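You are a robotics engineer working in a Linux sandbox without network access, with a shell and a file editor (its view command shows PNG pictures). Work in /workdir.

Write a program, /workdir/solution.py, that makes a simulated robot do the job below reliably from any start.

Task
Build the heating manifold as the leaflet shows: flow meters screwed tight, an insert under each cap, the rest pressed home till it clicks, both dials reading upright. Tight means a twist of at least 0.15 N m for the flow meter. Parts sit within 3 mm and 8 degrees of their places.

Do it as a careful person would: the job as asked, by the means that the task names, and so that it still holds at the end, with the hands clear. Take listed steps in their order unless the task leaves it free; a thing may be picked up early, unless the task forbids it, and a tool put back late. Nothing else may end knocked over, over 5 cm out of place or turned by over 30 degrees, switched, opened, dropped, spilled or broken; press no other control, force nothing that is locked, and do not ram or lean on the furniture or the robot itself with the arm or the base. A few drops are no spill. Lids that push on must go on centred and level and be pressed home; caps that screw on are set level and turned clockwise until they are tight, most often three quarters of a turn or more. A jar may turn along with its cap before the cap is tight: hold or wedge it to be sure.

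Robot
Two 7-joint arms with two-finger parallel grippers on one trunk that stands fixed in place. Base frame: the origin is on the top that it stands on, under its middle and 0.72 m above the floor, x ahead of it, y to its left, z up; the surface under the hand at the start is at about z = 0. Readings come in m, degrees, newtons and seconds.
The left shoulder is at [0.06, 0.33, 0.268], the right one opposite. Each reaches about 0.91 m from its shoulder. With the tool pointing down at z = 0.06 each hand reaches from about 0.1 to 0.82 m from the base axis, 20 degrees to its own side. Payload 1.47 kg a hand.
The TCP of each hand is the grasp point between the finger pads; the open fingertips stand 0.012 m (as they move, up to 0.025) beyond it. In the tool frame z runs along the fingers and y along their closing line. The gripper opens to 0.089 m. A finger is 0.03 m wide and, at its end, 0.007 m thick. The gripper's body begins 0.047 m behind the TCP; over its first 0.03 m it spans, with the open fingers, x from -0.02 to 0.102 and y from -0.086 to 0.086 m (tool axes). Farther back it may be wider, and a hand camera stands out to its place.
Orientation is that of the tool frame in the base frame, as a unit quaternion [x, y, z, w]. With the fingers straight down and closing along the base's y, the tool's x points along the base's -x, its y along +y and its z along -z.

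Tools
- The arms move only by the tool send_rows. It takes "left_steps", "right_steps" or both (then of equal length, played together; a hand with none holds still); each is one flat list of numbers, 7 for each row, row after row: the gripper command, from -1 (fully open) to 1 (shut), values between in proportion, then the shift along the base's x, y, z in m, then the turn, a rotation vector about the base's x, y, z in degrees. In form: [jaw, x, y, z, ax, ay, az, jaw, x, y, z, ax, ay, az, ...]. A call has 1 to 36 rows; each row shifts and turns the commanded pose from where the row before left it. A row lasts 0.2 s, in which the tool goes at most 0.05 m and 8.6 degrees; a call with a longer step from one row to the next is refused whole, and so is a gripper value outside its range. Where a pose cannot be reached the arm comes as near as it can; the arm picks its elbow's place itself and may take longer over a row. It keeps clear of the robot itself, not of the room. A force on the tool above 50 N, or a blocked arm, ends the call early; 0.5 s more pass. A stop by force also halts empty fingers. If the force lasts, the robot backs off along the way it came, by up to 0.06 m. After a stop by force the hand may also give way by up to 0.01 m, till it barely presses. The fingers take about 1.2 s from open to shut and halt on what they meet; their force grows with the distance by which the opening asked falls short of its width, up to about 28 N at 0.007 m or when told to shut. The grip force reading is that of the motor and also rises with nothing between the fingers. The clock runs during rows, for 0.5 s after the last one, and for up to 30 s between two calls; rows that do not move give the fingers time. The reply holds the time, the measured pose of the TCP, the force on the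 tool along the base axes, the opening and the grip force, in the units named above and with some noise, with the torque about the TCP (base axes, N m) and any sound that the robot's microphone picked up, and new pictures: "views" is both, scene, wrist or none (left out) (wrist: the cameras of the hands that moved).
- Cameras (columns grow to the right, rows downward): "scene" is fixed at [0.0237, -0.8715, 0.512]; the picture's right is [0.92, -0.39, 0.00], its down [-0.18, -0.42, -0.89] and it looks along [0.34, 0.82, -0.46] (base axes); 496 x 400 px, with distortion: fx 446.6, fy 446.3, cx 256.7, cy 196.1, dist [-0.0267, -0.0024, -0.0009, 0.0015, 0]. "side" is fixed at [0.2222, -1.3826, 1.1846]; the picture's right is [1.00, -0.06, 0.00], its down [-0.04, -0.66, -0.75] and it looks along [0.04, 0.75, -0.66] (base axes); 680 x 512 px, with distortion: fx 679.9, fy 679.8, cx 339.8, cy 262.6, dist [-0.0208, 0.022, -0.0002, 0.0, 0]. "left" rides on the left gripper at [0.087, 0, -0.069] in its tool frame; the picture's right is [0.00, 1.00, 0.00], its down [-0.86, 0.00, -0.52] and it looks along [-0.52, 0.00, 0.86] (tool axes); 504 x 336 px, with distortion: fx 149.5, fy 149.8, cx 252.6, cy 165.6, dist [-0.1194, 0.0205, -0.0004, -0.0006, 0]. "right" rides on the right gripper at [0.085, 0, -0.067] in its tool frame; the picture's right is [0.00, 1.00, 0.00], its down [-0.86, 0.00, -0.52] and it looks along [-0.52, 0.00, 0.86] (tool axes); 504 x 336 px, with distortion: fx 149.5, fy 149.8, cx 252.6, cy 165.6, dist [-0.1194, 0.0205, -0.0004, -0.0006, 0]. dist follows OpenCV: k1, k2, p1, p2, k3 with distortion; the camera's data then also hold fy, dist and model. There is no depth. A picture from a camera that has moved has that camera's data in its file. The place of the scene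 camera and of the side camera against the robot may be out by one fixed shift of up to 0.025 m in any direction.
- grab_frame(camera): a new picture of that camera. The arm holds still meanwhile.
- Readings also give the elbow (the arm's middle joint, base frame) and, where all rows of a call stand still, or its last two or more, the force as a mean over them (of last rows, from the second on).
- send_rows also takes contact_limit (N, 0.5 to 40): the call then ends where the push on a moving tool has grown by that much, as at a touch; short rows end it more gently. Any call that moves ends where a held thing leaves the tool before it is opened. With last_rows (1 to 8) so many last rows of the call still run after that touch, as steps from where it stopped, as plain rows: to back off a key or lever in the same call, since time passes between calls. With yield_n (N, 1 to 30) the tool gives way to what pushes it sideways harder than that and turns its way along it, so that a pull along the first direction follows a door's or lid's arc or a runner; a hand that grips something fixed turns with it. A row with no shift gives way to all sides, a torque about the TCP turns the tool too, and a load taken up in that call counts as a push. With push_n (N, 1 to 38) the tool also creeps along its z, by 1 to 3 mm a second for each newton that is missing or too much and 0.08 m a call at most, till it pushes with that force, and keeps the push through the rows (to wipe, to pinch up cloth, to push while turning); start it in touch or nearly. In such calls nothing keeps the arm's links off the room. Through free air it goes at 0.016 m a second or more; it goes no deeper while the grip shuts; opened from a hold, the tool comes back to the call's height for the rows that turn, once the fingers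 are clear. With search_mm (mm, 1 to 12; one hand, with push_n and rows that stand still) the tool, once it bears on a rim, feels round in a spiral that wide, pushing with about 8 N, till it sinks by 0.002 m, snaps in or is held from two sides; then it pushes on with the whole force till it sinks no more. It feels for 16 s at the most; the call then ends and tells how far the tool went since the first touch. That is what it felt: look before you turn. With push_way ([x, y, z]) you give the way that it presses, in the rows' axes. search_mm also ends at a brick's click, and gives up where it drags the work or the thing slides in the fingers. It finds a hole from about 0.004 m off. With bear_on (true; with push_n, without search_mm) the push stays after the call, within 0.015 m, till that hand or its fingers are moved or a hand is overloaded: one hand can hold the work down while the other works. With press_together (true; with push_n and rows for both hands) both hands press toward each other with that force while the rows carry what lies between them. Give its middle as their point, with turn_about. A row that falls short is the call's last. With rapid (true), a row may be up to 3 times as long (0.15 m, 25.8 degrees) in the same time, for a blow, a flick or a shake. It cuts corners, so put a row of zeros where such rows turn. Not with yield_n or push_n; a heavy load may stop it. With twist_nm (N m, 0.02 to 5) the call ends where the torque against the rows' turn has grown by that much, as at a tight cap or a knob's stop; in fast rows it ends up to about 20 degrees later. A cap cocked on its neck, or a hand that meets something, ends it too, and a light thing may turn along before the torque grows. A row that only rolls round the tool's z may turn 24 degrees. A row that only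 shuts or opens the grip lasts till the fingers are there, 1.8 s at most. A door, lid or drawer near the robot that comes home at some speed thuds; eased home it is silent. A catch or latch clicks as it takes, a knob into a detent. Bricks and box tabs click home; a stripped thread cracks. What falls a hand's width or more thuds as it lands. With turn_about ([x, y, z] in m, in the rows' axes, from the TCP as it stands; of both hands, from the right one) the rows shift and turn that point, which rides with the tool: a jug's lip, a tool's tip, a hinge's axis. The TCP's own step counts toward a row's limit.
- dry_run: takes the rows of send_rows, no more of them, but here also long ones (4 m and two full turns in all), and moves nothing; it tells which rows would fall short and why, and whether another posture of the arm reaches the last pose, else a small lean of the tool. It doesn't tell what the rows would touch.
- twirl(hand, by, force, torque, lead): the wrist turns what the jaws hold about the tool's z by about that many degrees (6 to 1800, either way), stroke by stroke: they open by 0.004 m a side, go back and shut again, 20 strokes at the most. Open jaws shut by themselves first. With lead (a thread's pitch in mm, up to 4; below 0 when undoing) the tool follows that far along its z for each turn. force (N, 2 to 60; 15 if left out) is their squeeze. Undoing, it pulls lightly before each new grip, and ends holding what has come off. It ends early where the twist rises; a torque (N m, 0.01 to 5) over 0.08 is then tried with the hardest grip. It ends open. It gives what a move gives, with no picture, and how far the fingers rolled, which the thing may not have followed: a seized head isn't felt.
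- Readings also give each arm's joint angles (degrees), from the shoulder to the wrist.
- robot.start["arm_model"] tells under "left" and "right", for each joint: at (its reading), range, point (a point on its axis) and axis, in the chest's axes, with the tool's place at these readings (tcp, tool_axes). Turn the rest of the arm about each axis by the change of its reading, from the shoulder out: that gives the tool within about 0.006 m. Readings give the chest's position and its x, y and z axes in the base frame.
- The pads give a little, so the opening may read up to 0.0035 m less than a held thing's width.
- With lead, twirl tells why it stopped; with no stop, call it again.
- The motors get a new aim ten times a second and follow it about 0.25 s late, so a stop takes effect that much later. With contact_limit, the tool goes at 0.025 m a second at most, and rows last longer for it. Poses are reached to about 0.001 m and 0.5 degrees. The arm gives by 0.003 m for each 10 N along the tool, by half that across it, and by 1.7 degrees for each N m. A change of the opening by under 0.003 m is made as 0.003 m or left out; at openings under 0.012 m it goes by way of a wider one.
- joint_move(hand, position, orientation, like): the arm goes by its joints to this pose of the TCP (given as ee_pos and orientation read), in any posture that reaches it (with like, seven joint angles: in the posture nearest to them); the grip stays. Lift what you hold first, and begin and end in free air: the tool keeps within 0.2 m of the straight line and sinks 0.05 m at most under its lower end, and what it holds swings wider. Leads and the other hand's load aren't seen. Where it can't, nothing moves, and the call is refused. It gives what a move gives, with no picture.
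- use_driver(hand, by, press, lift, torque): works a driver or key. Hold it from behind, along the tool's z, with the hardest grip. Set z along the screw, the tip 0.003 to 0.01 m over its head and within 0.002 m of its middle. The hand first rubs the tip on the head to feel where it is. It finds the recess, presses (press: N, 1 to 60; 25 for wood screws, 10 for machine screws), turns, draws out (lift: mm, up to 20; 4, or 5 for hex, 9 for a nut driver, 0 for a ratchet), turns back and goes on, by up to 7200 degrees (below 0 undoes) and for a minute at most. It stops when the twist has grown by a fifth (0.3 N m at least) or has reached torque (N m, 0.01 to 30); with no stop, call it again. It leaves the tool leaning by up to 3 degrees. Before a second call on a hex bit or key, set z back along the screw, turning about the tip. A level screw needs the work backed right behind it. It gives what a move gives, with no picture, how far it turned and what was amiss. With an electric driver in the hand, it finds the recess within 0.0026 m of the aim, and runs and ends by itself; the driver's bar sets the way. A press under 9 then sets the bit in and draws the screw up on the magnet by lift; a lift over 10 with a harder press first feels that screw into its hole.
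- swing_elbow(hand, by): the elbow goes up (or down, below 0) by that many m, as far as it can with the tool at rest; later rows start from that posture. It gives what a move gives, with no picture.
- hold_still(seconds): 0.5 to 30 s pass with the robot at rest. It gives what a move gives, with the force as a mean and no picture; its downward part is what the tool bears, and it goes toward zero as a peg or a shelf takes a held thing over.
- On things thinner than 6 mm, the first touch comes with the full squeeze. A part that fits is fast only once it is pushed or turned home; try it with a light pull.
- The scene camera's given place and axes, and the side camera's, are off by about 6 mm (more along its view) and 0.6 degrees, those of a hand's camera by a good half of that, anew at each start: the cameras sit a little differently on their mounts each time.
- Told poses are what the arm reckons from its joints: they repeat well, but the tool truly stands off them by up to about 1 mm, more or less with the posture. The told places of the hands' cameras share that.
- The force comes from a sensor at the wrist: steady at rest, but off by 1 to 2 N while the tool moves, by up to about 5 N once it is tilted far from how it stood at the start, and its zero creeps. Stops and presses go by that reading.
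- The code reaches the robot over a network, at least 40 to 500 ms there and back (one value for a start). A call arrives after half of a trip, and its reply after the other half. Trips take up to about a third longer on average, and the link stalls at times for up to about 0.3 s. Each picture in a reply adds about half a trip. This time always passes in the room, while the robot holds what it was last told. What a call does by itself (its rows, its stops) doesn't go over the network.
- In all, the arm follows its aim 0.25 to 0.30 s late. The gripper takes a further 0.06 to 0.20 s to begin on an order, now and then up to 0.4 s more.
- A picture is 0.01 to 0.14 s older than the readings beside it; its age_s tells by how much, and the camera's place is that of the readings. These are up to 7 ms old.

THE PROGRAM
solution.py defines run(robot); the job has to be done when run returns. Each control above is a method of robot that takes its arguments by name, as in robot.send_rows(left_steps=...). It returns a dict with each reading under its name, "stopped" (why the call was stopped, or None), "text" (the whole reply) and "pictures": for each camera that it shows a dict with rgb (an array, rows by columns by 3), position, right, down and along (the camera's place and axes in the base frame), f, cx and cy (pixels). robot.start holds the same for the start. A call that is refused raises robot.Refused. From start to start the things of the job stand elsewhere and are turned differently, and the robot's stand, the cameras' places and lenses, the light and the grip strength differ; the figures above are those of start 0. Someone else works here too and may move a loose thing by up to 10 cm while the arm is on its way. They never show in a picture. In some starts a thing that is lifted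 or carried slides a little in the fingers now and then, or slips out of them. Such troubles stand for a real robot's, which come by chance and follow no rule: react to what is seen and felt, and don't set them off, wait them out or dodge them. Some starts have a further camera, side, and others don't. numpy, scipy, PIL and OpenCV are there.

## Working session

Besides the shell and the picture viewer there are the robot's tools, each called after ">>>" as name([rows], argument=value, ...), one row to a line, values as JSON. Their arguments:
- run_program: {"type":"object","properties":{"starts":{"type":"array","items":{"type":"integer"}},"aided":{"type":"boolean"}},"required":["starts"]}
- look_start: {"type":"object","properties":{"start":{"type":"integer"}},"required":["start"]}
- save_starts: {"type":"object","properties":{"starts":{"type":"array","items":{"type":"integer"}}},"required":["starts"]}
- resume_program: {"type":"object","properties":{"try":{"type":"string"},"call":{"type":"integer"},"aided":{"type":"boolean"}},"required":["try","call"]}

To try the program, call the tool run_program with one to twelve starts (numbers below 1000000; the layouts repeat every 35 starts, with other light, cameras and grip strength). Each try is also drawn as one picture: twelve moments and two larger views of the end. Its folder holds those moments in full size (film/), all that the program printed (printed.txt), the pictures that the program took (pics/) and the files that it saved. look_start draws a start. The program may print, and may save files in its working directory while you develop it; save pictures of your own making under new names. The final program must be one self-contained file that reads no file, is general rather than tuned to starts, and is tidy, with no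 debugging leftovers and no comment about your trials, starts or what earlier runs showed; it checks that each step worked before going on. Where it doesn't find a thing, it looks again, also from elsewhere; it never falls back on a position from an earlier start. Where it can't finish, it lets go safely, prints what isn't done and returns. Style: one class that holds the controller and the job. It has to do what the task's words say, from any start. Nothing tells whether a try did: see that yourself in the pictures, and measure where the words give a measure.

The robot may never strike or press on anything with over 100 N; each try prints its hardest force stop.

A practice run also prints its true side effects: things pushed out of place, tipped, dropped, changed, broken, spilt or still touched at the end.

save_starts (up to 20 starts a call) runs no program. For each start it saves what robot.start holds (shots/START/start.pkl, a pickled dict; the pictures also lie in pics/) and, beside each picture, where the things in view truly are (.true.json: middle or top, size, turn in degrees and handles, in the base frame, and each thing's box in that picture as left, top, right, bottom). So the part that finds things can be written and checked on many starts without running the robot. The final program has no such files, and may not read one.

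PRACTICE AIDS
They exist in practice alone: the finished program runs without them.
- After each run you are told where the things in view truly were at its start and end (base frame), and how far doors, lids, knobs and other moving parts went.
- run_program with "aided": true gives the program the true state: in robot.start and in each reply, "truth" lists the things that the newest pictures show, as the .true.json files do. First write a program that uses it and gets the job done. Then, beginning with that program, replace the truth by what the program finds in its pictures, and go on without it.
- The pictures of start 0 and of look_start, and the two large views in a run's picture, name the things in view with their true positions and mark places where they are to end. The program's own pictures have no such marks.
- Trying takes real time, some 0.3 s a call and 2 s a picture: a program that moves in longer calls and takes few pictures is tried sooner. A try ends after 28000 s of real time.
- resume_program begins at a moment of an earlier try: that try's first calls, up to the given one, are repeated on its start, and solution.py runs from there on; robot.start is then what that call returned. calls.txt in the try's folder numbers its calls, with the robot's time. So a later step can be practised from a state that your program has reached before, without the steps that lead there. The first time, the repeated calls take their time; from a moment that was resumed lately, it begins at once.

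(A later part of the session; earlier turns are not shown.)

>>> run_program(starts=[133,134,135,136,137,138,139,141,142,143,144,145])

```text
start 133: the program ran to its end; ended at 1098 s after 416 calls; force stops 0; side effects: none; picture: runs/042_start133/film.png
truly, at the start (base frame, m): valve insert middle [0.22, 0.59, 0.024], turned -126.0 degrees; valve insert middle [0.187, 0.545, 0.024], turned -126.0 degrees; valve insert middle [0.155, 0.501, 0.024], turned -126.0 degrees; valve insert middle [0.122, 0.457, 0.024], turned -126.0 degrees; flow meter middle [0.268, 0.554, 0.044], turned -126.0 degrees; blue valve cap middle [0.17, -0.135, 0.015], turned -92.0 degrees; flow meter middle [0.236, 0.51, 0.044], turned -126.0 degrees; blue valve cap middle [0.114, 0.011, 0.015], turned -80.0 degrees; flow meter middle [0.203, 0.466, 0.044], turned -126.0 degrees; blue valve cap middle [0.338, -0.191, 0.015], turned -117.0 degrees; flow meter middle [0.17, 0.421, 0.044], turned -126.0 degrees; blue valve cap middle [0.264, -0.103, 0.015], turned -63.0 degrees; air vent middle [0.413, -0.275, 0.043], turned -75.0 degrees; red thermometer middle [0.354, -0.291, 0.023], turned -75.0 degrees; red handle middle [0.441, -0.067, 0.01], turned -109.0 degrees; air vent middle [0.432, -0.344, 0.043], turned -75.0 degrees
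truly, at the end (base frame, m): valve insert middle [0.258, 0.025, 0.083], turned 102.0 degrees; valve insert middle [0.258, 0.08, 0.083], turned 128.0 degrees; valve insert middle [0.258, 0.135, 0.083], turned 128.0 degrees; valve insert middle [0.258, 0.19, 0.083], turned -99.0 degrees; flow meter middle [0.388, 0.025, 0.097], turned 152.0 degrees; blue valve cap middle [0.258, 0.025, 0.09], turned -77.0 degrees; flow meter middle [0.388, 0.08, 0.097], turned 173.0 degrees; blue valve cap middle [0.258, 0.19, 0.09], turned -20.0 degrees; flow meter middle [0.388, 0.19, 0.097], turned 37.0 degrees; blue valve cap middle [0.258, 0.135, 0.09], turned -103.0 degrees; flow meter middle [0.388, 0.135, 0.097], turned 26.0 degrees; blue valve cap middle [0.258, 0.08, 0.09], turned -48.0 degrees; air vent middle [0.388, -0.038, 0.094], turned -59.0 degrees; red thermometer middle [0.388, 0.252, 0.082], turned -89.0 degrees; red handle middle [0.388, 0.315, 0.081], turned -90.0 degrees; air vent middle [0.258, -0.038, 0.094], turned -74.0 degrees

start 134: the program ran to its end; ended at 1098 s after 363 calls; force stops 0; side effects: none; picture: runs/042_start134/film.png
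truly, at the start (base frame, m): valve insert middle [0.131, 0.613, 0.024], turned -59.0 degrees; valve insert middle [0.16, 0.566, 0.024], turned -59.0 degrees; valve insert middle [0.188, 0.519, 0.024], turned -59.0 degrees; valve insert middle [0.217, 0.472, 0.024], turned -59.0 degrees; flow meter middle [0.182, 0.644, 0.044], turned -59.0 degrees; blue valve cap middle [0.146, -0.096, 0.015], turned -73.0 degrees; flow meter middle [0.211, 0.597, 0.044], turned -59.0 degrees; blue valve cap middle [0.114, 0.015, 0.015], turned -118.0 degrees; flow meter middle [0.24, 0.55, 0.044], turned -59.0 degrees; blue valve cap middle [0.227, -0.094, 0.015], turned -78.0 degrees; flow meter middle [0.268, 0.503, 0.044], turned -59.0 degrees; blue valve cap middle [0.265, -0.009, 0.015], turned -72.0 degrees; air vent middle [0.353, -0.18, 0.043], turned -85.0 degrees; red thermometer middle [0.292, -0.185, 0.023], turned -85.0 degrees; red handle middle [0.361, 0.008, 0.01], turned -95.0 degrees; air vent middle [0.359, -0.252, 0.043], turned -85.0 degrees
truly, at the end (base frame, m): valve insert middle [0.258, 0.125, 0.083], turned 167.0 degrees; valve insert middle [0.258, 0.235, 0.083], turned -134.0 degrees; valve insert middle [0.258, 0.18, 0.083], turned -135.0 degrees; valve insert middle [0.258, 0.29, 0.083], turned -148.0 degrees; flow meter middle [0.388, 0.125, 0.097], turned -162.0 degrees; blue valve cap middle [0.258, 0.235, 0.09], turned -73.0 degrees; flow meter middle [0.388, 0.18, 0.097], turned -145.0 degrees; blue valve cap middle [0.258, 0.29, 0.09], turned -148.0 degrees; flow meter middle [0.388, 0.235, 0.097], turned -133.0 degrees; blue valve cap middle [0.258, 0.18, 0.09], turned -64.0 degrees; flow meter middle [0.388, 0.29, 0.097], turned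 -101.0 degrees; blue valve cap middle [0.258, 0.125, 0.09], turned -58.0 degrees; air vent middle [0.388, 0.062, 0.094], turned -53.0 degrees; red thermometer middle [0.388, 0.352, 0.082], turned -90.0 degrees; red handle middle [0.388, 0.415, 0.081], turned -90.0 degrees; air vent middle [0.258, 0.062, 0.094], turned -83.0 degrees

start 135: the program ran to its end; ended at 1031 s after 374 calls; force stops 0; side effects: none; picture: runs/042_start135/film.png
truly, at the start (base frame, m): valve insert middle [0.114, 0.644, 0.024], turned -70.0 degrees; valve insert middle [0.133, 0.593, 0.024], turned -70.0 degrees; valve insert middle [0.152, 0.541, 0.024], turned -70.0 degrees; valve insert middle [0.171, 0.49, 0.024], turned -70.0 degrees; flow meter middle [0.17, 0.665, 0.044], turned -70.0 degrees; blue valve cap middle [0.157, -0.023, 0.015], turned -61.0 degrees; flow meter middle [0.189, 0.614, 0.044], turned -70.0 degrees; blue valve cap middle [0.108, 0.08, 0.015], turned -59.0 degrees; flow meter middle [0.208, 0.562, 0.044], turned -70.0 degrees; blue valve cap middle [0.253, -0.105, 0.015], turned -71.0 degrees; flow meter middle [0.227, 0.51, 0.044], turned -70.0 degrees; blue valve cap middle [0.237, -0.017, 0.015], turned -77.0 degrees; air vent middle [0.392, -0.178, 0.043], turned -77.0 degrees; red thermometer middle [0.331, -0.192, 0.023], turned -77.0 degrees; red handle middle [0.36, 0.006, 0.01], turned -81.0 degrees; air vent middle [0.407, -0.249, 0.043], turned -77.0 degrees
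truly, at the end (base frame, m): valve insert middle [0.258, 0.125, 0.083], turned -174.0 degrees; valve insert middle [0.258, 0.18, 0.083], turned -160.0 degrees; valve insert middle [0.258, 0.235, 0.083], turned -144.0 degrees; valve insert middle [0.258, 0.29, 0.083], turned -129.0 degrees; flow meter middle [0.388, 0.125, 0.097], turned 173.0 degrees; blue valve cap middle [0.258, 0.18, 0.09], turned -31.0 degrees; flow meter middle [0.388, 0.18, 0.097], turned -172.0 degrees; blue valve cap middle [0.258, 0.29, 0.09], turned -89.0 degrees; flow meter middle [0.388, 0.235, 0.097], turned -128.0 degrees; blue valve cap middle [0.258, 0.235, 0.09], turned -42.0 degrees; flow meter middle [0.388, 0.29, 0.097], turned -116.0 degrees; blue valve cap middle [0.258, 0.125, 0.09], turned -62.0 degrees; air vent middle [0.388, 0.062, 0.094], turned -48.0 degrees; red thermometer middle [0.388, 0.352, 0.082], turned -90.0 degrees; red handle middle [0.388, 0.415, 0.081], turned -90.0 degrees; air vent middle [0.258, 0.062, 0.094], turned -47.0 degrees

start 136: the program ran to its end; ended at 1117 s after 438 calls; force stops 0; side effects: none; picture: runs/042_start136/film.png
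truly, at the start (base frame, m): valve insert middle [0.169, 0.717, 0.024], turned -104.0 degrees; valve insert middle [0.157, 0.664, 0.024], turned -104.0 degrees; valve insert middle [0.144, 0.61, 0.024], turned -104.0 degrees; valve insert middle [0.131, 0.557, 0.024], turned -104.0 degrees; flow meter middle [0.228, 0.703, 0.044], turned -104.0 degrees; blue valve cap middle [0.206, 0.017, 0.015], turned -94.0 degrees; flow meter middle [0.215, 0.65, 0.044], turned -104.0 degrees; blue valve cap middle [0.119, 0.114, 0.015], turned -124.0 degrees; flow meter middle [0.202, 0.596, 0.044], turned -104.0 degrees; blue valve cap middle [0.413, 0.088, 0.015], turned -102.0 degrees; flow meter middle [0.189, 0.543, 0.044], turned -104.0 degrees; blue valve cap middle [0.206, 0.073, 0.015], turned -89.0 degrees; air vent middle [0.255, -0.087, 0.043], turned -121.0 degrees; red thermometer middle [0.202, -0.055, 0.023], turned -121.0 degrees; red handle middle [0.358, 0.112, 0.01], turned -101.0 degrees; air vent middle [0.218, -0.149, 0.043], turned -121.0 degrees
truly, at the end (base frame, m): valve insert middle [0.258, 0.39, 0.083], turned -164.0 degrees; valve insert middle [0.258, 0.225, 0.083], turned 167.0 degrees; valve insert middle [0.258, 0.335, 0.083], turned -162.0 degrees; flow meter middle [0.388, 0.28, 0.097], turned -175.0 degrees; blue valve cap middle [0.258, 0.39, 0.09], turned 40.0 degrees; flow meter middle [0.388, 0.335, 0.097], turned -176.0 degrees; blue valve cap middle [0.258, 0.335, 0.09], turned -4.0 degrees; flow meter middle [0.388, 0.225, 0.097], turned -178.0 degrees; blue valve cap middle [0.258, 0.225, 0.09], turned -80.0 degrees; flow meter middle [0.388, 0.39, 0.097], turned -161.0 degrees; blue valve cap middle [0.258, 0.28, 0.09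], turned -89.0 degrees; air vent middle [0.388, 0.162, 0.094], turned -94.0 degrees; red thermometer middle [0.388, 0.452, 0.082], turned -90.0 degrees; red handle middle [0.388, 0.515, 0.081], turned 89.0 degrees; air vent middle [0.258, 0.162, 0.094], turned -92.0 degrees; blue thermometer middle [0.258, 0.452, 0.082], turned -91.0 degrees

start 137: the program ran to its end; ended at 1085 s after 422 calls; force stops 0; side effects: none; picture: runs/042_start137/film.png
truly, at the start (base frame, m): valve insert middle [0.191, 0.641, 0.024], turned -88.0 degrees; valve insert middle [0.194, 0.586, 0.024], turned -88.0 degrees; valve insert middle [0.196, 0.531, 0.024], turned -88.0 degrees; valve insert middle [0.198, 0.476, 0.024], turned -88.0 degrees; flow meter middle [0.251, 0.644, 0.044], turned -88.0 degrees; blue valve cap middle [0.191, -0.107, 0.015], turned -113.0 degrees; flow meter middle [0.254, 0.589, 0.044], turned -88.0 degrees; blue valve cap middle [0.177, -0.009, 0.015], turned -113.0 degrees; flow meter middle [0.256, 0.534, 0.044], turned -88.0 degrees; blue valve cap middle [0.356, -0.071, 0.015], turned -84.0 degrees; flow meter middle [0.258, 0.479, 0.044], turned -88.0 degrees; blue valve cap middle [0.265, 0.001, 0.015], turned -111.0 degrees; air vent middle [0.393, -0.179, 0.043], turned -109.0 degrees; red thermometer middle [0.334, -0.159, 0.023], turned -109.0 degrees; red handle middle [0.349, 0.022, 0.01], turned -73.0 degrees; air vent middle [0.37, -0.247, 0.043], turned -109.0 degrees
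truly, at the end (base frame, m): valve insert middle [0.258, 0.125, 0.083], turned 169.0 degrees; valve insert middle [0.258, 0.18, 0.083], turned -57.0 degrees; valve insert middle [0.258, 0.235, 0.083], turned -163.0 degrees; valve insert middle [0.258, 0.29, 0.083], turned -132.0 degrees; flow meter middle [0.388, 0.125, 0.097], turned -177.0 degrees; blue valve cap middle [0.258, 0.235, 0.09], turned -83.0 degrees; flow meter middle [0.388, 0.18, 0.097], turned -161.0 degrees; blue valve cap middle [0.258, 0.18, 0.09], turned -81.0 degrees; flow meter middle [0.388, 0.235, 0.097], turned -137.0 degrees; blue valve cap middle [0.258, 0.29, 0.09], turned -71.0 degrees; flow meter middle [0.388, 0.29, 0.097], turned -115.0 degrees; blue valve cap middle [0.258, 0.125, 0.09], turned -95.0 degrees; air vent middle [0.388, 0.062, 0.094], turned -79.0 degrees; red thermometer middle [0.388, 0.352, 0.082], turned -90.0 degrees; red handle middle [0.388, 0.415, 0.081], turned -90.0 degrees; air vent middle [0.258, 0.062, 0.094], turned -64.0 degrees

start 138: the program ran to its end; ended at 1618 s after 640 calls; force stops 0; side effects: none; picture: runs/042_start138/film.png
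truly, at the start (base frame, m): valve insert middle [0.326, 0.357, 0.024], turned -125.0 degrees; valve insert middle [0.295, 0.312, 0.024], turned -125.0 degrees; valve insert middle [0.263, 0.268, 0.024], turned -125.0 degrees; valve insert middle [0.231, 0.223, 0.024], turned -125.0 degrees; flow meter middle [0.375, 0.322, 0.044], turned -125.0 degrees; blue valve cap middle [0.184, -0.38, 0.015], turned -60.0 degrees; flow meter middle [0.343, 0.278, 0.044], turned -125.0 degrees; blue valve cap middle [0.222, -0.278, 0.015], turned -64.0 degrees; flow meter middle [0.311, 0.233, 0.044], turned -125.0 degrees; blue valve cap middle [0.316, -0.422, 0.015], turned -104.0 degrees; flow meter middle [0.28, 0.188, 0.044], turned -125.0 degrees; blue valve cap middle [0.17, -0.199, 0.015], turned -99.0 degrees; air vent middle [0.205, -0.449, 0.043], turned -81.0 degrees; red thermometer middle [0.144, -0.459, 0.023], turned -81.0 degrees; red handle middle [0.461, -0.358, 0.01], turned -96.0 degrees; air vent middle [0.216, -0.521, 0.043], turned -81.0 degrees
truly, at the end (base frame, m): valve insert middle [0.258, -0.01, 0.083], turned -140.0 degrees; valve insert middle [0.258, -0.065, 0.083], turned -125.0 degrees; valve insert middle [0.258, -0.12, 0.083], turned -154.0 degrees; valve insert middle [0.258, -0.175, 0.083], turned -155.0 degrees; flow meter middle [0.388, -0.175, 0.097], turned 96.0 degrees; blue valve cap middle [0.258, -0.01, 0.09], turned -149.0 degrees; flow meter middle [0.388, -0.01, 0.097], turned -138.0 degrees; blue valve cap middle [0.258, -0.12, 0.09], turned -49.0 degrees; flow meter middle [0.388, -0.065, 0.097], turned -152.0 degrees; blue valve cap middle [0.258, -0.175, 0.09], turned -34.0 degrees; flow meter middle [0.388,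 -0.12, 0.097], turned -139.0 degrees; blue valve cap middle [0.258, -0.065, 0.09], turned -84.0 degrees; air vent middle [0.258, -0.238, 0.094], turned -24.0 degrees; red thermometer middle [0.388, 0.052, 0.082], turned -90.0 degrees; red handle middle [0.388, 0.115, 0.081], turned -90.0 degrees; air vent middle [0.388, -0.238, 0.094], turned -19.0 degrees

start 139: the program ran to its end; ended at 1046 s after 425 calls; force stops 0; side effects: none; picture: runs/042_start139/film.png
truly, at the start (base frame, m): valve insert middle [0.155, 0.655, 0.024], turned -85.0 degrees; valve insert middle [0.161, 0.6, 0.024], turned -85.0 degrees; valve insert middle [0.166, 0.546, 0.024], turned -85.0 degrees; valve insert middle [0.171, 0.491, 0.024], turned -85.0 degrees; flow meter middle [0.215, 0.661, 0.044], turned -85.0 degrees; blue valve cap middle [0.146, 0.032, 0.015], turned -103.0 degrees; flow meter middle [0.22, 0.606, 0.044], turned -85.0 degrees; blue valve cap middle [0.21, 0.008, 0.015], turned -90.0 degrees; flow meter middle [0.225, 0.551, 0.044], turned -85.0 degrees; blue valve cap middle [0.232, -0.064, 0.015], turned -70.0 degrees; flow meter middle [0.231, 0.496, 0.044], turned -85.0 degrees; blue valve cap middle [0.348, 0.025, 0.015], turned -70.0 degrees; air vent middle [0.343, -0.201, 0.043], turned -94.0 degrees; red thermometer middle [0.281, -0.197, 0.023], turned -94.0 degrees; red handle middle [0.344, -0.071, 0.01], turned -98.0 degrees; air vent middle [0.337, -0.273, 0.043], turned -94.0 degrees
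truly, at the end (base frame, m): valve insert middle [0.258, 0.125, 0.083], turned -109.0 degrees; valve insert middle [0.258, 0.18, 0.083], turned 170.0 degrees; valve insert middle [0.258, 0.235, 0.083], turned -175.0 degrees; valve insert middle [0.258, 0.29, 0.083], turned -145.0 degrees; flow meter middle [0.388, 0.125, 0.097], turned -172.0 degrees; blue valve cap middle [0.258, 0.235, 0.09], turned -42.0 degrees; flow meter middle [0.388, 0.18, 0.097], turned -173.0 degrees; blue valve cap middle [0.258, 0.18, 0.09], turned -44.0 degrees; flow meter middle [0.388, 0.235, 0.097], turned -144.0 degrees; blue valve cap middle [0.258, 0.29, 0.09], turned -56.0 degrees; flow meter middle [0.388, 0.29, 0.097], turned -128.0 degrees; blue valve cap middle [0.258, 0.125, 0.09], turned -70.0 degrees; air vent middle [0.388, 0.062, 0.094], turned -79.0 degrees; red thermometer middle [0.388, 0.352, 0.082], turned -89.0 degrees; red handle middle [0.388, 0.415, 0.081], turned -90.0 degrees; air vent middle [0.258, 0.062, 0.094], turned -35.0 degrees

start 141: the program ran to its end; ended at 964 s after 378 calls; force stops 0; side effects: none; picture: runs/042_start141/film.png
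truly, at the start (base frame, m): valve insert middle [0.417, 0.354, 0.024], turned -123.0 degrees; valve insert middle [0.387, 0.307, 0.024], turned -123.0 degrees; valve insert middle [0.357, 0.261, 0.024], turned -123.0 degrees; valve insert middle [0.328, 0.214, 0.024], turned -123.0 degrees; flow meter middle [0.467, 0.321, 0.044], turned -123.0 degrees; blue valve cap middle [0.229, -0.377, 0.015], turned -62.0 degrees; flow meter middle [0.438, 0.275, 0.044], turned -123.0 degrees; blue valve cap middle [0.179, -0.211, 0.015], turned -110.0 degrees; flow meter middle [0.408, 0.229, 0.044], turned -123.0 degrees; blue valve cap middle [0.293, -0.375, 0.015], turned -87.0 degrees; flow meter middle [0.378, 0.182, 0.044], turned -123.0 degrees; blue valve cap middle [0.324, -0.26, 0.015], turned -86.0 degrees; air vent middle [0.381, -0.492, 0.043], turned -122.0 degrees; red thermometer middle [0.329, -0.459, 0.023], turned -122.0 degrees; red handle middle [0.36, -0.346, 0.01], turned -82.0 degrees; air vent middle [0.343, -0.553, 0.043], turned -122.0 degrees
truly, at the end (base frame, m): valve insert middle [0.258, -0.12, 0.083], turned 163.0 degrees; valve insert middle [0.258, -0.065, 0.083], turned 178.0 degrees; valve insert middle [0.258, -0.175, 0.083], turned 178.0 degrees; valve insert middle [0.258, -0.01, 0.083], turned -167.0 degrees; flow meter middle [0.388, -0.12, 0.097], turned 177.0 degrees; blue valve cap middle [0.258, -0.065, 0.09], turned -48.0 degrees; flow meter middle [0.388, -0.065, 0.097], turned -150.0 degrees; blue valve cap middle [0.258, -0.12, 0.09], turned -140.0 degrees; flow meter middle [0.388, -0.175, 0.097], turned -150.0 degrees; blue valve cap middle [0.258, -0.01, 0.09], turned -73.0 degrees; flow meter middle [0.388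, -0.01, 0.097], turned -134.0 degrees; blue valve cap middle [0.258, -0.175, 0.09], turned -86.0 degrees; air vent middle [0.388, -0.238, 0.094], turned -92.0 degrees; red thermometer middle [0.388, 0.052, 0.082], turned -90.0 degrees; red handle middle [0.388, 0.115, 0.081], turned -90.0 degrees; air vent middle [0.258, -0.238, 0.094], turned -77.0 degrees

start 142: the program ran to its end; ended at 1193 s after 394 calls; force stops 0; side effects: none; picture: runs/042_start142/film.png
truly, at the start (base frame, m): valve insert middle [0.373, 0.396, 0.024], turned -117.0 degrees; valve insert middle [0.347, 0.347, 0.024], turned -117.0 degrees; valve insert middle [0.322, 0.298, 0.024], turned -117.0 degrees; valve insert middle [0.297, 0.249, 0.024], turned -117.0 degrees; flow meter middle [0.426, 0.369, 0.044], turned -117.0 degrees; blue valve cap middle [0.129, -0.251, 0.015], turned -105.0 degrees; flow meter middle [0.401, 0.32, 0.044], turned -117.0 degrees; blue valve cap middle [0.199, -0.294, 0.015], turned -86.0 degrees; flow meter middle [0.376, 0.271, 0.044], turned -117.0 degrees; blue valve cap middle [0.18, -0.391, 0.015], turned -59.0 degrees; flow meter middle [0.35, 0.222, 0.044], turned -117.0 degrees; blue valve cap middle [0.31, -0.315, 0.015], turned -97.0 degrees; air vent middle [0.206, -0.481, 0.043], turned -94.0 degrees; red thermometer middle [0.144, -0.476, 0.023], turned -94.0 degrees; red handle middle [0.356, -0.306, 0.01], turned -84.0 degrees; air vent middle [0.201, -0.553, 0.043], turned -94.0 degrees
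truly, at the end (base frame, m): valve insert middle [0.258, -0.175, 0.083], turned 168.0 degrees; valve insert middle [0.258, -0.12, 0.083], turned -178.0 degrees; valve insert middle [0.258, -0.065, 0.083], turned -178.0 degrees; valve insert middle [0.258, -0.01, 0.083], turned -162.0 degrees; flow meter middle [0.388, -0.175, 0.097], turned -173.0 degrees; blue valve cap middle [0.258, -0.01, 0.09], turned -105.0 degrees; flow meter middle [0.388, -0.12, 0.097], turned -162.0 degrees; blue valve cap middle [0.258, -0.12, 0.09], turned -71.0 degrees; flow meter middle [0.388, -0.065, 0.097], turned -146.0 degrees; blue valve cap middle [0.258, -0.065, 0.09], turned -149.0 degrees; flow meter middle [0.388, -0.01, 0.097], turned -162.0 degrees; blue valve cap middle [0.258, -0.175, 0.09], turned -97.0 degrees; air vent middle [0.258, -0.238, 0.094], turned -20.0 degrees; red thermometer middle [0.388, 0.052, 0.082], turned -90.0 degrees; red handle middle [0.388, 0.115, 0.081], turned -90.0 degrees; air vent middle [0.388, -0.238, 0.094], turned -19.0 degrees

start 143: the program ran to its end; ended at 990 s after 374 calls; force stops 0; side effects: none; picture: runs/042_start143/film.png
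truly, at the start (base frame, m): valve insert middle [0.174, 0.675, 0.024], turned -83.0 degrees; valve insert middle [0.181, 0.621, 0.024], turned -83.0 degrees; valve insert middle [0.188, 0.566, 0.024], turned -83.0 degrees; valve insert middle [0.194, 0.512, 0.024], turned -83.0 degrees; flow meter middle [0.234, 0.683, 0.044], turned -83.0 degrees; blue valve cap middle [0.174, -0.057, 0.015], turned -57.0 degrees; flow meter middle [0.241, 0.628, 0.044], turned -83.0 degrees; blue valve cap middle [0.191, 0.038, 0.015], turned -61.0 degrees; flow meter middle [0.247, 0.573, 0.044], turned -83.0 degrees; blue valve cap middle [0.311, -0.096, 0.015], turned -94.0 degrees; flow meter middle [0.254, 0.519, 0.044], turned -83.0 degrees; blue valve cap middle [0.285, -0.011, 0.015], turned -88.0 degrees; air vent middle [0.335, -0.173, 0.043], turned -99.0 degrees; red thermometer middle [0.274, -0.163, 0.023], turned -99.0 degrees; red handle middle [0.358, -0.035, 0.01], turned -78.0 degrees; air vent middle [0.323, -0.244, 0.043], turned -99.0 degrees
truly, at the end (base frame, m): valve insert middle [0.258, 0.18, 0.083], turned -157.0 degrees; valve insert middle [0.258, 0.125, 0.083], turned 157.0 degrees; valve insert middle [0.258, 0.29, 0.083], turned -158.0 degrees; flow meter middle [0.388, 0.235, 0.097], turned -140.0 degrees; blue valve cap middle [0.258, 0.18, 0.09], turned -26.0 degrees; flow meter middle [0.388, 0.18, 0.097], turned -157.0 degrees; blue valve cap middle [0.258, 0.235, 0.09], turned -46.0 degrees; flow meter middle [0.388, 0.125, 0.097], turned -157.0 degrees; blue valve cap middle [0.258, 0.29, 0.09], turned -79.0 degrees; flow meter middle [0.388, 0.29, 0.097], turned -142.0 degrees; blue valve cap middle [0.258, 0.125, 0.09], turned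 -73.0 degrees; air vent middle [0.388, 0.062, 0.094], turned -84.0 degrees; red thermometer middle [0.388, 0.352, 0.082], turned -89.0 degrees; red handle middle [0.388, 0.415, 0.081], turned -90.0 degrees; air vent middle [0.258, 0.062, 0.094], turned -69.0 degrees; blue thermometer middle [0.258, 0.352, 0.082], turned -90.0 degrees

start 144: the program ran to its end; ended at 979 s after 371 calls; force stops 0; side effects: none; picture: runs/042_start144/film.png
truly, at the start (base frame, m): valve insert middle [0.292, 0.713, 0.024], turned -55.0 degrees; valve insert middle [0.323, 0.668, 0.024], turned -55.0 degrees; valve insert middle [0.354, 0.622, 0.024], turned -55.0 degrees; valve insert middle [0.386, 0.577, 0.024], turned -55.0 degrees; flow meter middle [0.341, 0.747, 0.044], turned -55.0 degrees; blue valve cap middle [0.111, 0.119, 0.015], turned -72.0 degrees; flow meter middle [0.373, 0.702, 0.044], turned -55.0 degrees; blue valve cap middle [0.167, 0.199, 0.015], turned -114.0 degrees; flow meter middle [0.404, 0.656, 0.044], turned -55.0 degrees; blue valve cap middle [0.212, -0.004, 0.015], turned -114.0 degrees; flow meter middle [0.435, 0.611, 0.044], turned -55.0 degrees; blue valve cap middle [0.197, 0.093, 0.015], turned -112.0 degrees; air vent middle [0.259, -0.107, 0.043], turned -115.0 degrees; red thermometer middle [0.203, -0.081, 0.023], turned -115.0 degrees; red handle middle [0.343, 0.117, 0.01], turned -100.0 degrees; air vent middle [0.228, -0.172, 0.043], turned -115.0 degrees
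truly, at the end (base frame, m): valve insert middle [0.258, 0.335, 0.083], turned -116.0 degrees; valve insert middle [0.258, 0.28, 0.083], turned -100.0 degrees; valve insert middle [0.258, 0.225, 0.083], turned -145.0 degrees; flow meter middle [0.388, 0.39, 0.097], turned -100.0 degrees; blue valve cap middle [0.258, 0.335, 0.09], turned 47.0 degrees; flow meter middle [0.388, 0.335, 0.097], turned -113.0 degrees; blue valve cap middle [0.258, 0.39, 0.09], turned -26.0 degrees; flow meter middle [0.388, 0.225, 0.097], turned -114.0 degrees; blue valve cap middle [0.258, 0.225, 0.09], turned -84.0 degrees; flow meter middle [0.388, 0.28, 0.097], turned -100.0 degrees; blue valve cap middle [0.258, 0.28, 0.09], turned -111.0 degrees; air vent middle [0.388, 0.162, 0.094], turned -70.0 degrees; red thermometer middle [0.388, 0.452, 0.082], turned -90.0 degrees; red handle middle [0.388, 0.515, 0.081], turned -90.0 degrees; air vent middle [0.258, 0.162, 0.094], turned -86.0 degrees; blue thermometer middle [0.258, 0.452, 0.082], turned -90.0 degrees

start 145: the program ran to its end; ended at 1005 s after 382 calls; force stops 0; side effects: none; picture: runs/042_start145/film.png
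truly, at the start (base frame, m): valve insert middle [0.283, 0.5, 0.024], turned -104.0 degrees; valve insert middle [0.269, 0.446, 0.024], turned -104.0 degrees; valve insert middle [0.256, 0.393, 0.024], turned -104.0 degrees; valve insert middle [0.243, 0.34, 0.024], turned -104.0 degrees; flow meter middle [0.341, 0.485, 0.044], turned -104.0 degrees; blue valve cap middle [0.137, -0.212, 0.015], turned -57.0 degrees; flow meter middle [0.328, 0.432, 0.044], turned -104.0 degrees; blue valve cap middle [0.1, -0.128, 0.015], turned -122.0 degrees; flow meter middle [0.314, 0.379, 0.044], turned -104.0 degrees; blue valve cap middle [0.211, -0.237, 0.015], turned -72.0 degrees; flow meter middle [0.301, 0.325, 0.044], turned -104.0 degrees; blue valve cap middle [0.338, -0.266, 0.015], turned -115.0 degrees; air vent middle [0.274, -0.383, 0.043], turned -68.0 degrees; red thermometer middle [0.216, -0.407, 0.023], turned -68.0 degrees; red handle middle [0.357, -0.191, 0.01], turned -108.0 degrees; air vent middle [0.301, -0.45, 0.043], turned -68.0 degrees
truly, at the end (base frame, m): valve insert middle [0.258, -0.075, 0.083], turned 151.0 degrees; valve insert middle [0.258, -0.02, 0.083], turned 167.0 degrees; valve insert middle [0.258, 0.035, 0.083], turned -179.0 degrees; valve insert middle [0.258, 0.09, 0.083], turned -148.0 degrees; flow meter middle [0.388, -0.075, 0.097], turned 168.0 degrees; blue valve cap middle [0.258, 0.09, 0.09], turned -57.0 degrees; flow meter middle [0.388, -0.02, 0.097], turned -160.0 degrees; blue valve cap middle [0.258, 0.035, 0.09], turned -77.0 degrees; flow meter middle [0.388, 0.035, 0.097], turned -146.0 degrees; blue valve cap middle [0.258, -0.075, 0.09], turned -72.0 degrees; flow meter middle [0.388, 0.09, 0.097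], turned -148.0 degrees; blue valve cap middle [0.258, -0.02, 0.09], turned -130.0 degrees; air vent middle [0.258, -0.138, 0.094], turned -9.0 degrees; red thermometer middle [0.388, 0.152, 0.082], turned -89.0 degrees; red handle middle [0.388, 0.215, 0.081], turned -90.0 degrees; air vent middle [0.388, -0.138, 0.094], turned -23.0 degrees
```

```bash
cd /workdir/src; wc -c ../runs/042_*/printed.txt; cat t_ver.py t_pat.py t_ev2.py; python t_pat.py '042_*'
```

```text
0 ../runs/042_start133/printed.txt
0 ../runs/042_start134/printed.txt
0 ../runs/042_start135/printed.txt
0 ../runs/042_start136/printed.txt
0 ../runs/042_start137/printed.txt
0 ../runs/042_start138/printed.txt
0 ../runs/042_start139/printed.txt
0 ../runs/042_start141/printed.txt
0 ../runs/042_start142/printed.txt
0 ../runs/042_start143/printed.txt
0 ../runs/042_start144/printed.txt
0 ../runs/042_start145/printed.txt
0 total
"""t_ver.py RUNGLOB : per run, each near port just before its cap went on, and the blue dial and handle at the end"""
from hv import *
class Bare(Run):
    def __init__(s,d):
        s.dir=d;s.n=int(d.split('start')[1]);s.b=b=ManifoldBuilder(Fake(s.n%35))
        s.off={h:np.linalg.inv(cam(b.robot.start['pictures'][h]))@b.tool(h) for h in MIRROR}
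        pics=sorted((f for f in glob.glob(d+'/pics/*.json') if not os.path.basename(f).startswith('000') and 'true' not in f),key=lambda f:int(os.path.basename(f).split('_')[0]))
        s.items=[Record(file=f,hand=f[:-5].split('_')[-1],width=0.05) for f in pics]
        first=[s.view(it) for it in s.items[:8]]
        b.manifold=b.spot_manifold(list(b.first_views.values()));b.calibrate(first)
def crop(b,v,p,h,n=110):
    a=np.linspace(h,-h,n);im=b.sample(v,v.rgb,b.apply(b.pose(*p),b.plane(a,a,0)))
    return np.clip(im*min(2.2,130/np.median(v.rgb[:200,:,1])),0,255).astype(np.uint8)
if __name__=='__main__':
  ims=[]
  for d in sorted(glob.glob('/workdir/runs/'+sys.argv[1]),key=lambda d:int(d.split('start')[1])):
    r=Bare(d);b=r.b;views=[r.view(it) for it in r.items];row=[]
    for y in PORTS:
        p=b.apply(b.manifold,(-BAR,y,0.0945));last=None
        for v in views:
            ring=b.apply(b.pose(*p),b.plane((-.005,0,.005),(-.005,0,.005),0))
            if np.linalg.norm(v.position-p)<0.17 and b.in_sight(v,ring.reshape(-1,3),None).all():
                c=b.sample(v,v.rgb,ring).reshape(-1,3).mean(0)
                if c[0]>c[2]*1.15 and c[1]>c[2]*1.1: last=v
        row.append(crop(b,last,p,0.024) if last else np.zeros((110,110,3),np.uint8))
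    v=views[-1];out=[]
    for kind,y,h,z in(('thermometer',DIAL_SOCKET,0.024,0.099),('handle',SPINDLE,0.034,0.088)):
        seat=b.manifold@b.pose(-BAR,y,KINDS[kind].seat);m=b.measure(v,kind,'blue',seat,None,True)
        out.append(m and (round(float(np.linalg.norm((m.pose-seat)[:2,3]))*1000,1),round(float(b.yaw(m.pose)),1)))
        row.append(crop(b,v,(*seat[:2,3],z),h))
    cv2.putText(row[0],str(r.n),(2,14),0,.5,(255,255,0),2);ims+=row
    print(r.n,'pictures',len(views),'blue dial, handle (mm, deg)',out)
  sheet(ims,12)
"""t_pat.py RUNGLOB : the pattern of calls, with the pictures' numbers"""
import glob,sys
for d in sorted(glob.glob('/workdir/runs/'+sys.argv[1])):
    s='';k=0
    for l in open(d+'/calls.txt'):
        if 'grab_frame' in l: s+=f'<{k}>' if len(sys.argv)<3 else f'<{k}@{l.split()[0]}>';k+=1
        elif 'joint_move' in l: s+='j'
        elif 'twirl' in l: s+='T'
        elif 'dry_run' not in l: s+='.'
    print(d.split('/')[-1],s,'\n')
"""t_ev2.py RUNDIR:k,k,... : the k-th pictures"""
from t_ver import *
ims=[]
for arg in sys.argv[1:]:
    name,ks=arg.split(':');r=Bare('/workdir/runs/'+name.replace('_','_start'))
    for k in map(int,ks.split(',')):
        v=r.view(r.items[k]);im=draw(r.b,v,[],None,sc=1)[:,80:420].copy();cv2.putText(im,f'{name} #{k} {v.tool[:3,3].round(2)}',(2,12),0,.45,(255,255,0),1);ims.append(im)
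sheet(ims,4)
042_start133 jj<0>j<1>j<2>j<3>jjj<4>j<5>j<6>j<7>.j<8>..<9>..j<10>......jj<11>.<12>..j<13>........TT..j<14>.<15>..jj<16>......TT..jjj<17>.<18>..jjjjjj<19>......TT..jjj<20>..<21>..jjjjj<22>......TT..jj<23>.<24>..jj<25>........jj<26>..<27>..jj<28>........j<29>..<30>..jj<31>.......jjj<32>..<33>..jjjjj<34>.........jj<35>..<36>..jj<37>.........jj<38>..<39>..jj<40>........j<41>..<42>..j<43>.........jj<44>..<45>..jj<46>.......j<47>.<48>..j<49>............j<50>.<51>..j<52>.........j<53>..<54>..jj<55>.........<56>j.j<57>.<58>..jj<59>...........<60>jj.jj<61>..<62>..jj<63>.........<64>j.j<65>.<66>..jj<67>..........<68>jj 

042_start134 jj<0>j<1>j<2>j<3>jjj<4>j<5>j<6>j<7>.j<8>..<9>..jj<10>........TT..jj<11>.<12>..jj<13>........TT..jj<14>.<15>..jj<16>.......TT..jj<17>.<18>..jj<19>........TT..jj<20>..<21>..jj<22>.........jj<23>.<24>..jj<25>........j<26>.<27>..jj<28>.......jj<29>.<30>..jj<31>.......jj<32>.<33>..jj<34>.......j<35>..<36>..jj<37>.......j<38>.<39>..jj<40>.......jj<41>.<42>..jj<43>........j<44>.<45>..j<46>........j<47>.<48>..j<49>..........j<50>.<51>..jj<52>.........<53>.j<54>..<55>..jj<56>......<57>.jj<58>.<59>..jj<60>...........<61>.jj<62>.<63>..jj<64>..........<65>j 

042_start135 jj<0>j<1>j<2>j<3>jjj<4>j<5>j<6>j<7>j<8>.j<9>.<10>..jj<11>........TT..jj<12>.<13>..jj<14>......TT..jj<15>.<16>..jj<17>......T..j<18>.<19>..jj<20>........TT..jj<21>.<22>..jj<23>.........jj<24>.<25>..jj<26>.........j<27>.<28>..jj<29>.......jj<30>.<31>..jj<32>........jj<33>.<34>..jj<35>........j<36>.<37>..jj<38>.........j<39>.<40>..j<41>........jj<42>.<43>..jj<44>.......j<45>j<46>j<47>.j<48>..<49>..j<50>...........j<51>..<52>..j<53>...........j<54>..<55>..jj<56>......<57>.j<58>..<59>..jj<60>.........<61>.jj<62>.<63>..jj<64>..........<65>.j<66>..<67>..jj<68>..........<69>j 

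042_start136 jj<0>j<1>j<2>j<3>jjj<4>j<5>j<6>j<7>.j<8>.<9>..jj<10>.......TT..jj<11>.<12>..jj<13>........TT..jj<14>.<15>..jj<16>........TT..jj<17>.<18>..jj<19>.......TT..jj<20>.<21>..jj<22>.......jj<23>.<24>..jj<25>.......jj<26>.<27>..jj<28>........j<29>..<30>..jj<31>.......jj<32>j<33>.<34>..j<35>........j<36>..<37>..jj<38>........jj<39>.<40>..jj<41>.......j<42>.<43>..jj<44>.......jj<45>..<46>..j<47>j<48>j<49>.j<50>.<51>..j<52>..........j<53>.<54>..j<55>...........j<56>..<57>..jj<58>.........<59>.jj<60>.<61>..jj<62>.........<63>.jj<64>.<65>..j<66>j<67>j<68>j.j...j.....j<69>j<70>j<71>.j...jjj.....jj<72>j<73>j<74>j.j<75>..<76>..jj<77>...........<78>.jj<79>.<80>..jjj<81>...........<82>j 

042_start137 ..jj<0>j<1>j<2>j<3>jjj<4>j<5>j<6>j<7>.jj<8>..<9>..jj<10>.....jj<11>.<12>..jj<13>.......TT..j<14>..<15>..jj<16>.......TT..jj<17>..<18>..jj<19>.......TT..jj<20>.<21>..jj<22>.......T..jj<23>.<24>..jj<25>........jj<26>..<27>..j<28>j<29>j<30>.j....j.....j<31>j<32>j<33>.j<34>.<35>..jj<36>........j<37>..<38>..jj<39>.......jj<40>.<41>..jj<42>........jj<43>.<44>..jj<45>........jj<46>.<47>..jj<48>.......j<49>.<50>..jj<51>......j.j<52>.<53>..jj<54>........j<55>.j<56>..<57>..j<58>..........j<59>..<60>..j<61>..........j.jj<62>.<63>..jj<64>.........<65>.jj<66>..<67>..jj<68>........<69>.jj<70>..<71>..jj<72>.........<73>.jj<74>.<75>..jj<76>.........<77>j 

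042_start138 jj<0>j<1>j<2>j<3>jjj<4>j<5>j<6>j<7>.j<8>.<9>..jj<10>jj<11>j<12>j.jj....jj....jjj<13>j<14>j<15>.j....jj....j<16>j<17>j<18>.j<19>.<20>..jj<21>j<22>j<23>.j...j.....j<24>j<25>j<26>.j<27>.<28>..jj<29>........TT..jj<30>.<31>..jj<32>.......TT..j<33>..<34>..jj<35>.......TT..j<36>.<37>..jj<38>......TT..jj<39>..<40>..jj<41>.......j<42>.<43>..j<44>........j<45>..<46>..j<47>.......j<48>..<49>..j<50>.........jj<51>.<52>..j<53>j<54>j<55>.j<56>..<57>..j<58>.......j.jj<59>..<60>..jj<61>.......jj<62>.<63>..jj<64>.........j<65>...<66>j<67>.<68>..jj<69>........j.j<70>.<71>..j<72>...........j<73>.<74>..j<75>...........jjj<76>..<77>..jjjjj<78>...................j<79>j<80>j<81>.j...jj....jjj<82>j<83>j<84>.j...jjjjjj.....jjj<85>j<86>j<87>j.jj...j....jjj<88>j<89>j<90>jjj....j....jjj<91>j<92>j<93>.j...j....j<94>j<95>j<96>j...jj....j<97>j<98>j<99>j<100>.j<101>.<102>..jj<103>.........<104>j.j<105>.<106>..jj<107>.........<108>.jj<109>.<110>..jj<111>..........<112>.jj<113>..<114>..jj<115>..........<116>j 

042_start139 jj<0>j<1>j<2>j<3>jjj<4>j<5>j<6>j<7>.j<8>..<9>..jj<10>.......TT..jj<11>.<12>..jj<13>........TT..jj<14>..<15>..jj<16>......T..j<17>.<18>..jj<19>......TT..jj<20>.<21>..jjj<22>j<23>j<24>.j...jj.....j<25>j<26>j<27>.j...jj....j<28>j<29>j<30>.j<31>.<32>..jj<33>.......jj<34>.<35>..jj<36>.........j<37>..<38>..jj<39>.......jj<40>.<41>..jj<42>........jj<43>.<44>..j<45>........jj<46>.<47>..jj<48>.......jj<49>..<50>..jj<51>........j.j<52>..<53>..jj<54>.........jj<55>.<56>..j<57>............j<58>..<59>..j<60>..........j.jj<61>.<62>..jj<63>.........<64>.j<65>..<66>..jj<67>........<68>.jj<69>..<70>..jj<71>...........<72>.j<73>..<74>..jj<75>.........<76>j 

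042_start141 jj<0>j<1>j<2>j<3>jjj<4>j<5>j<6>j<7>.j<8>.<9>..j<10>........TT..jj<11>..<12>..jj<13>.......T..jj<14>..<15>..jj<16>.......TT..jj<17>.<18>..jj<19>.......TT.j<20>.j<21>..<22>..jj<23>........jj<24>..<25>..jj<26>........jj<27>.<28>..jj<29>.......j<30>..<31>..j<32>........j<33>.<34>..jj<35>..........jj<36>.<37>..jj<38>..........jj<39>.<40>..jj<41>.......j<42>.<43>..j<44>.......jj<45>.j<46>..<47>..j<48>...........j<49>.<50>..j<51>...........j<52>..<53>..jj<54>.........<55>.jj<56>.<57>..jj<58>..........<59>.jj<60>.<61>..jj<62>..........<63>.jj<64>.<65>..jj<66>..........<67>j 

042_start142 jj<0>j<1>j<2>j<3>jjj<4>j<5>j<6>j<7>.j<8>..<9>..jj<10>........T..jj<11>.<12>..j<13>........TT..jj<14>..<15>..jj<16>........TT..jj<17>..<18>..jj<19>.......TT..j<20>.<21>..jj<22>.......jj<23>.<24>..jj<25>........j<26>..<27>..jj<28>........j<29>..<30>..jj<31>........j<32>.<33>..jj<34>........jj<35>..<36>..jj<37>.........j<38>.<39>..jj<40>........j.j<41>.<42>..jj<43>.........jj<44>.<45>..j<46>............j<47>j<48>j<49>j<50>j<51>j<52>j<53>j<54>.<55>..j<56>.......jjj<57>jjj<58>..<59>..jj<60>.........<61>.jj<62>.<63>..jj<64>..........<65>.jj<66>.<67>..jj<68>..........<69>.jj<70>.<71>..jj<72>..........<73>j 

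042_start143 jj<0>j<1>j<2>j<3>jjj<4>j<5>j<6>j<7>j<8>.j<9>.<10>..jj<11>.......TT..j<12>..<13>..jj<14>........TT..j<15>..<16>..jj<17>........TT..j<18>.<19>..jj<20>.......TT..j<21>.<22>..jj<23>.......jj<24>..<25>..jj<26>........jj<27>..<28>..jj<29>.......j<30>.<31>..jj<32>........jj<33>..<34>..jj<35>.......j<36>.<37>..jj<38>.........jj<39>.<40>..jj<41>.......j.j<42>..<43>..jj<44>.........jj<45>..<46>..j<47>............j<48>.<49>..j<50>.......j.jj<51>.<52>..jj<53>..........<54>.jj<55>.<56>..jj<57>......<58>.jj<59>.<60>..jj<61>..........<62>.jj<63>..<64>..jj<65>..........<66>j 

042_start144 jj<0>j<1>j<2>j<3>jjj<4>j<5>j<6>j<7>.j<8>.<9>..jj<10>.........TT..jj<11>.<12>..j<13>........T..jj<14>..<15>..jj<16>.........TT..jj<17>.<18>..jj<19>......T..jj<20>..<21>..jj<22>........jj<23>..<24>..jj<25>........j<26>..<27>..j<28>.......j<29>.<30>..jj<31>........j<32>.<33>..j<34>........j<35>.<36>..jj<37>........jj<38>..<39>..jj<40>.......jj<41>.<42>..jj<43>.......jj<44>..<45>..j<46>............j<47>..<48>..j<49>...........j<50>..<51>..jj<52>.........<53>.jj<54>.<55>..jj<56>.........<57>.jj<58>.<59>..jj<60>..........<61>.jj<62>.<63>..jj<64>.........<65>j 

042_start145 jj<0>j<1>j<2>j<3>jj<4>j<5>j<6>j<7>.j<8>.<9>..jj<10>........T..jj<11>.<12>..j<13>........TT..j<14>.<15>..jj<16>........TT..j<17>.<18>..jj<19>........TT..jj<20>..<21>..jj<22>.......jj<23>.<24>..jj<25>........j<26>.<27>..j<28>.......j<29>..<30>..jj<31>.........jj<32>..<33>..jj<34>........j<35>.<36>..jj<37>.........jj<38>.<39>..jj<40>.......jj<41>..<42>.<43>jj.j<44>.<45>..jj<46>........jj<47>.<48>..j<49>.........j<50>.<51>..j<52>.........j<53>.<54>..jj<55>..........<56>.jj<57>.<58>..jj<59>...........<60>.jj<61>..<62>..jj<63>...........<64>.jj<65>..<66>..jj<67>...........<68>jj 
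```

View /workdir/runs/042_start136/film.png

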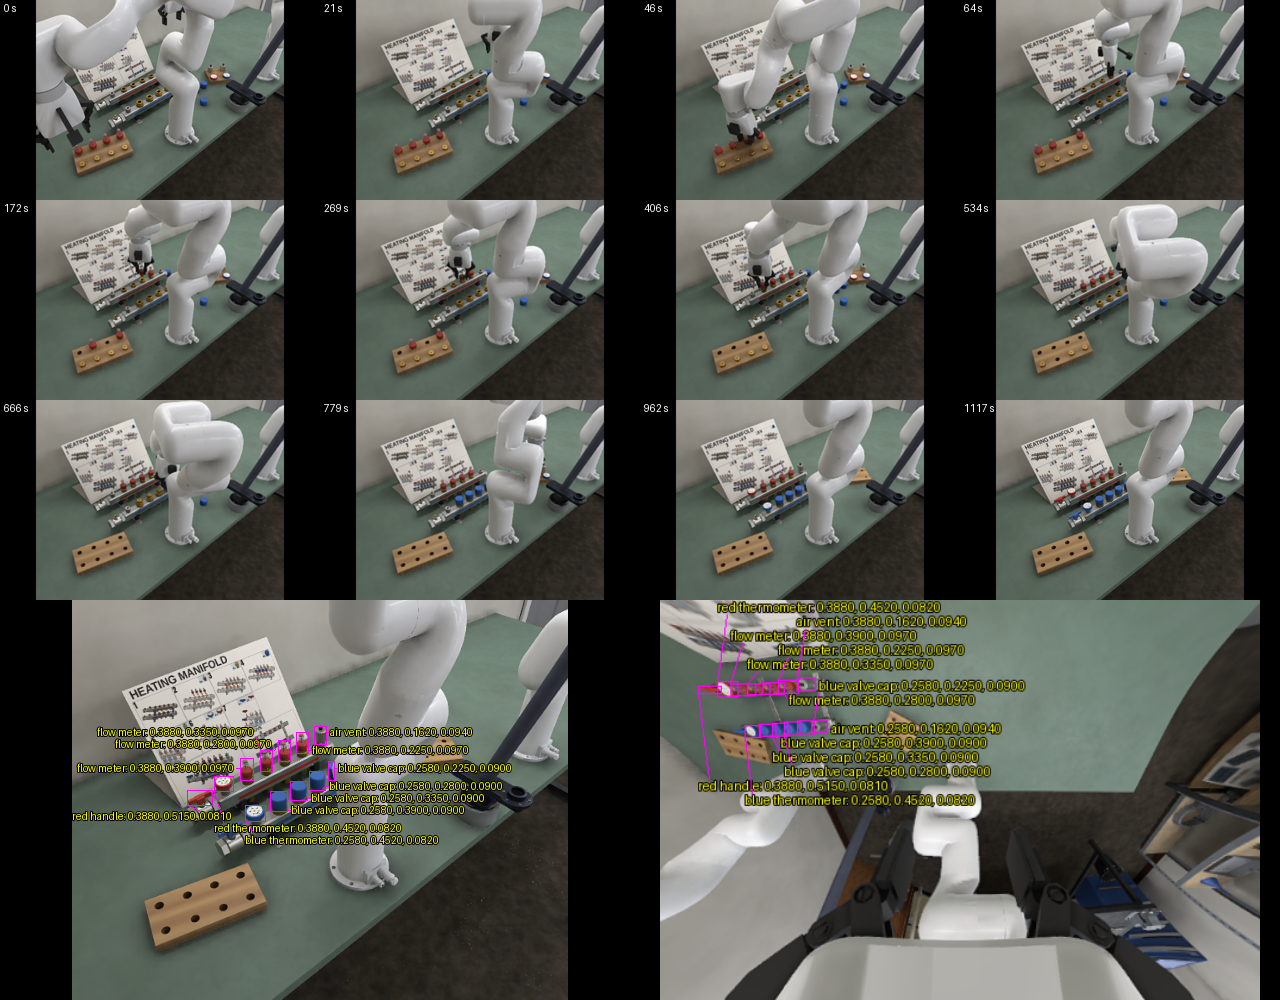

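```bash
cd /workdir/src; md5sum ../solution.py; head -12 hv.py; timeout 570 python t_ver.py '042_*'; cp ../w/o.png ../w/v42.png; md5sum ../solution.py
```

```text
5aa82cab868820bf43c22e03882d71c6  ../solution.py
"""Rebuilds the views of a run from its pictures and log."""
from dev import *
import re,os
def nums(s): return np.array([float(x) for x in re.findall(r'-?\d+\.?\d*(?:e-?\d+)?',s)])
def cam(p):
    T=np.eye(4);T[:3,:3]=np.array([p['right'],p['down'],p['along']]).T;T[:3,3]=p['position'];return T
class Run:
    def __init__(s,name):
        s.name=name;s.dir='/workdir/runs/'+name;s.n=int(name.split('start')[1])
        s.b=ManifoldBuilder(Fake(s.n%35))
        s.lines=[re.sub(r'np\.float64|array','',l) for l in open(s.dir+'/log.txt')]
        for l in s.lines:
133 pictures 69 blue dial, handle (mm, deg) [(2.1, -0.1), (0.1, -0.8)]
134 pictures 66 blue dial, handle (mm, deg) [(1.8, 1.2), (1.0, 0.1)]
135 pictures 70 blue dial, handle (mm, deg) [(2.7, 0.1), (0.4, 0.3)]
136 pictures 83 blue dial, handle (mm, deg) [(3.4, -0.1), (2.0, -0.2)]
137 pictures 78 blue dial, handle (mm, deg) [(0.9, 0.1), (1.4, -0.5)]
138 pictures 117 blue dial, handle (mm, deg) [(0.2, -1.0), (0.6, 0.5)]
139 pictures 77 blue dial, handle (mm, deg) [(3.3, 0.0), (2.9, 0.6)]
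141 pictures 68 blue dial, handle (mm, deg) [(0.6, 1.0), (0.4, 0.1)]
142 pictures 74 blue dial, handle (mm, deg) [(1.8, 0.1), (2.0, -0.2)]
143 pictures 67 blue dial, handle (mm, deg) [(1.1, -0.0), (0.7, -0.1)]
144 pictures 66 blue dial, handle (mm, deg) [(1.0, 0.2), (1.3, 1.2)]
145 pictures 69 blue dial, handle (mm, deg) [(0.7, -0.0), (0.6, 0.0)]
5aa82cab868820bf43c22e03882d71c6  ../solution.py
```

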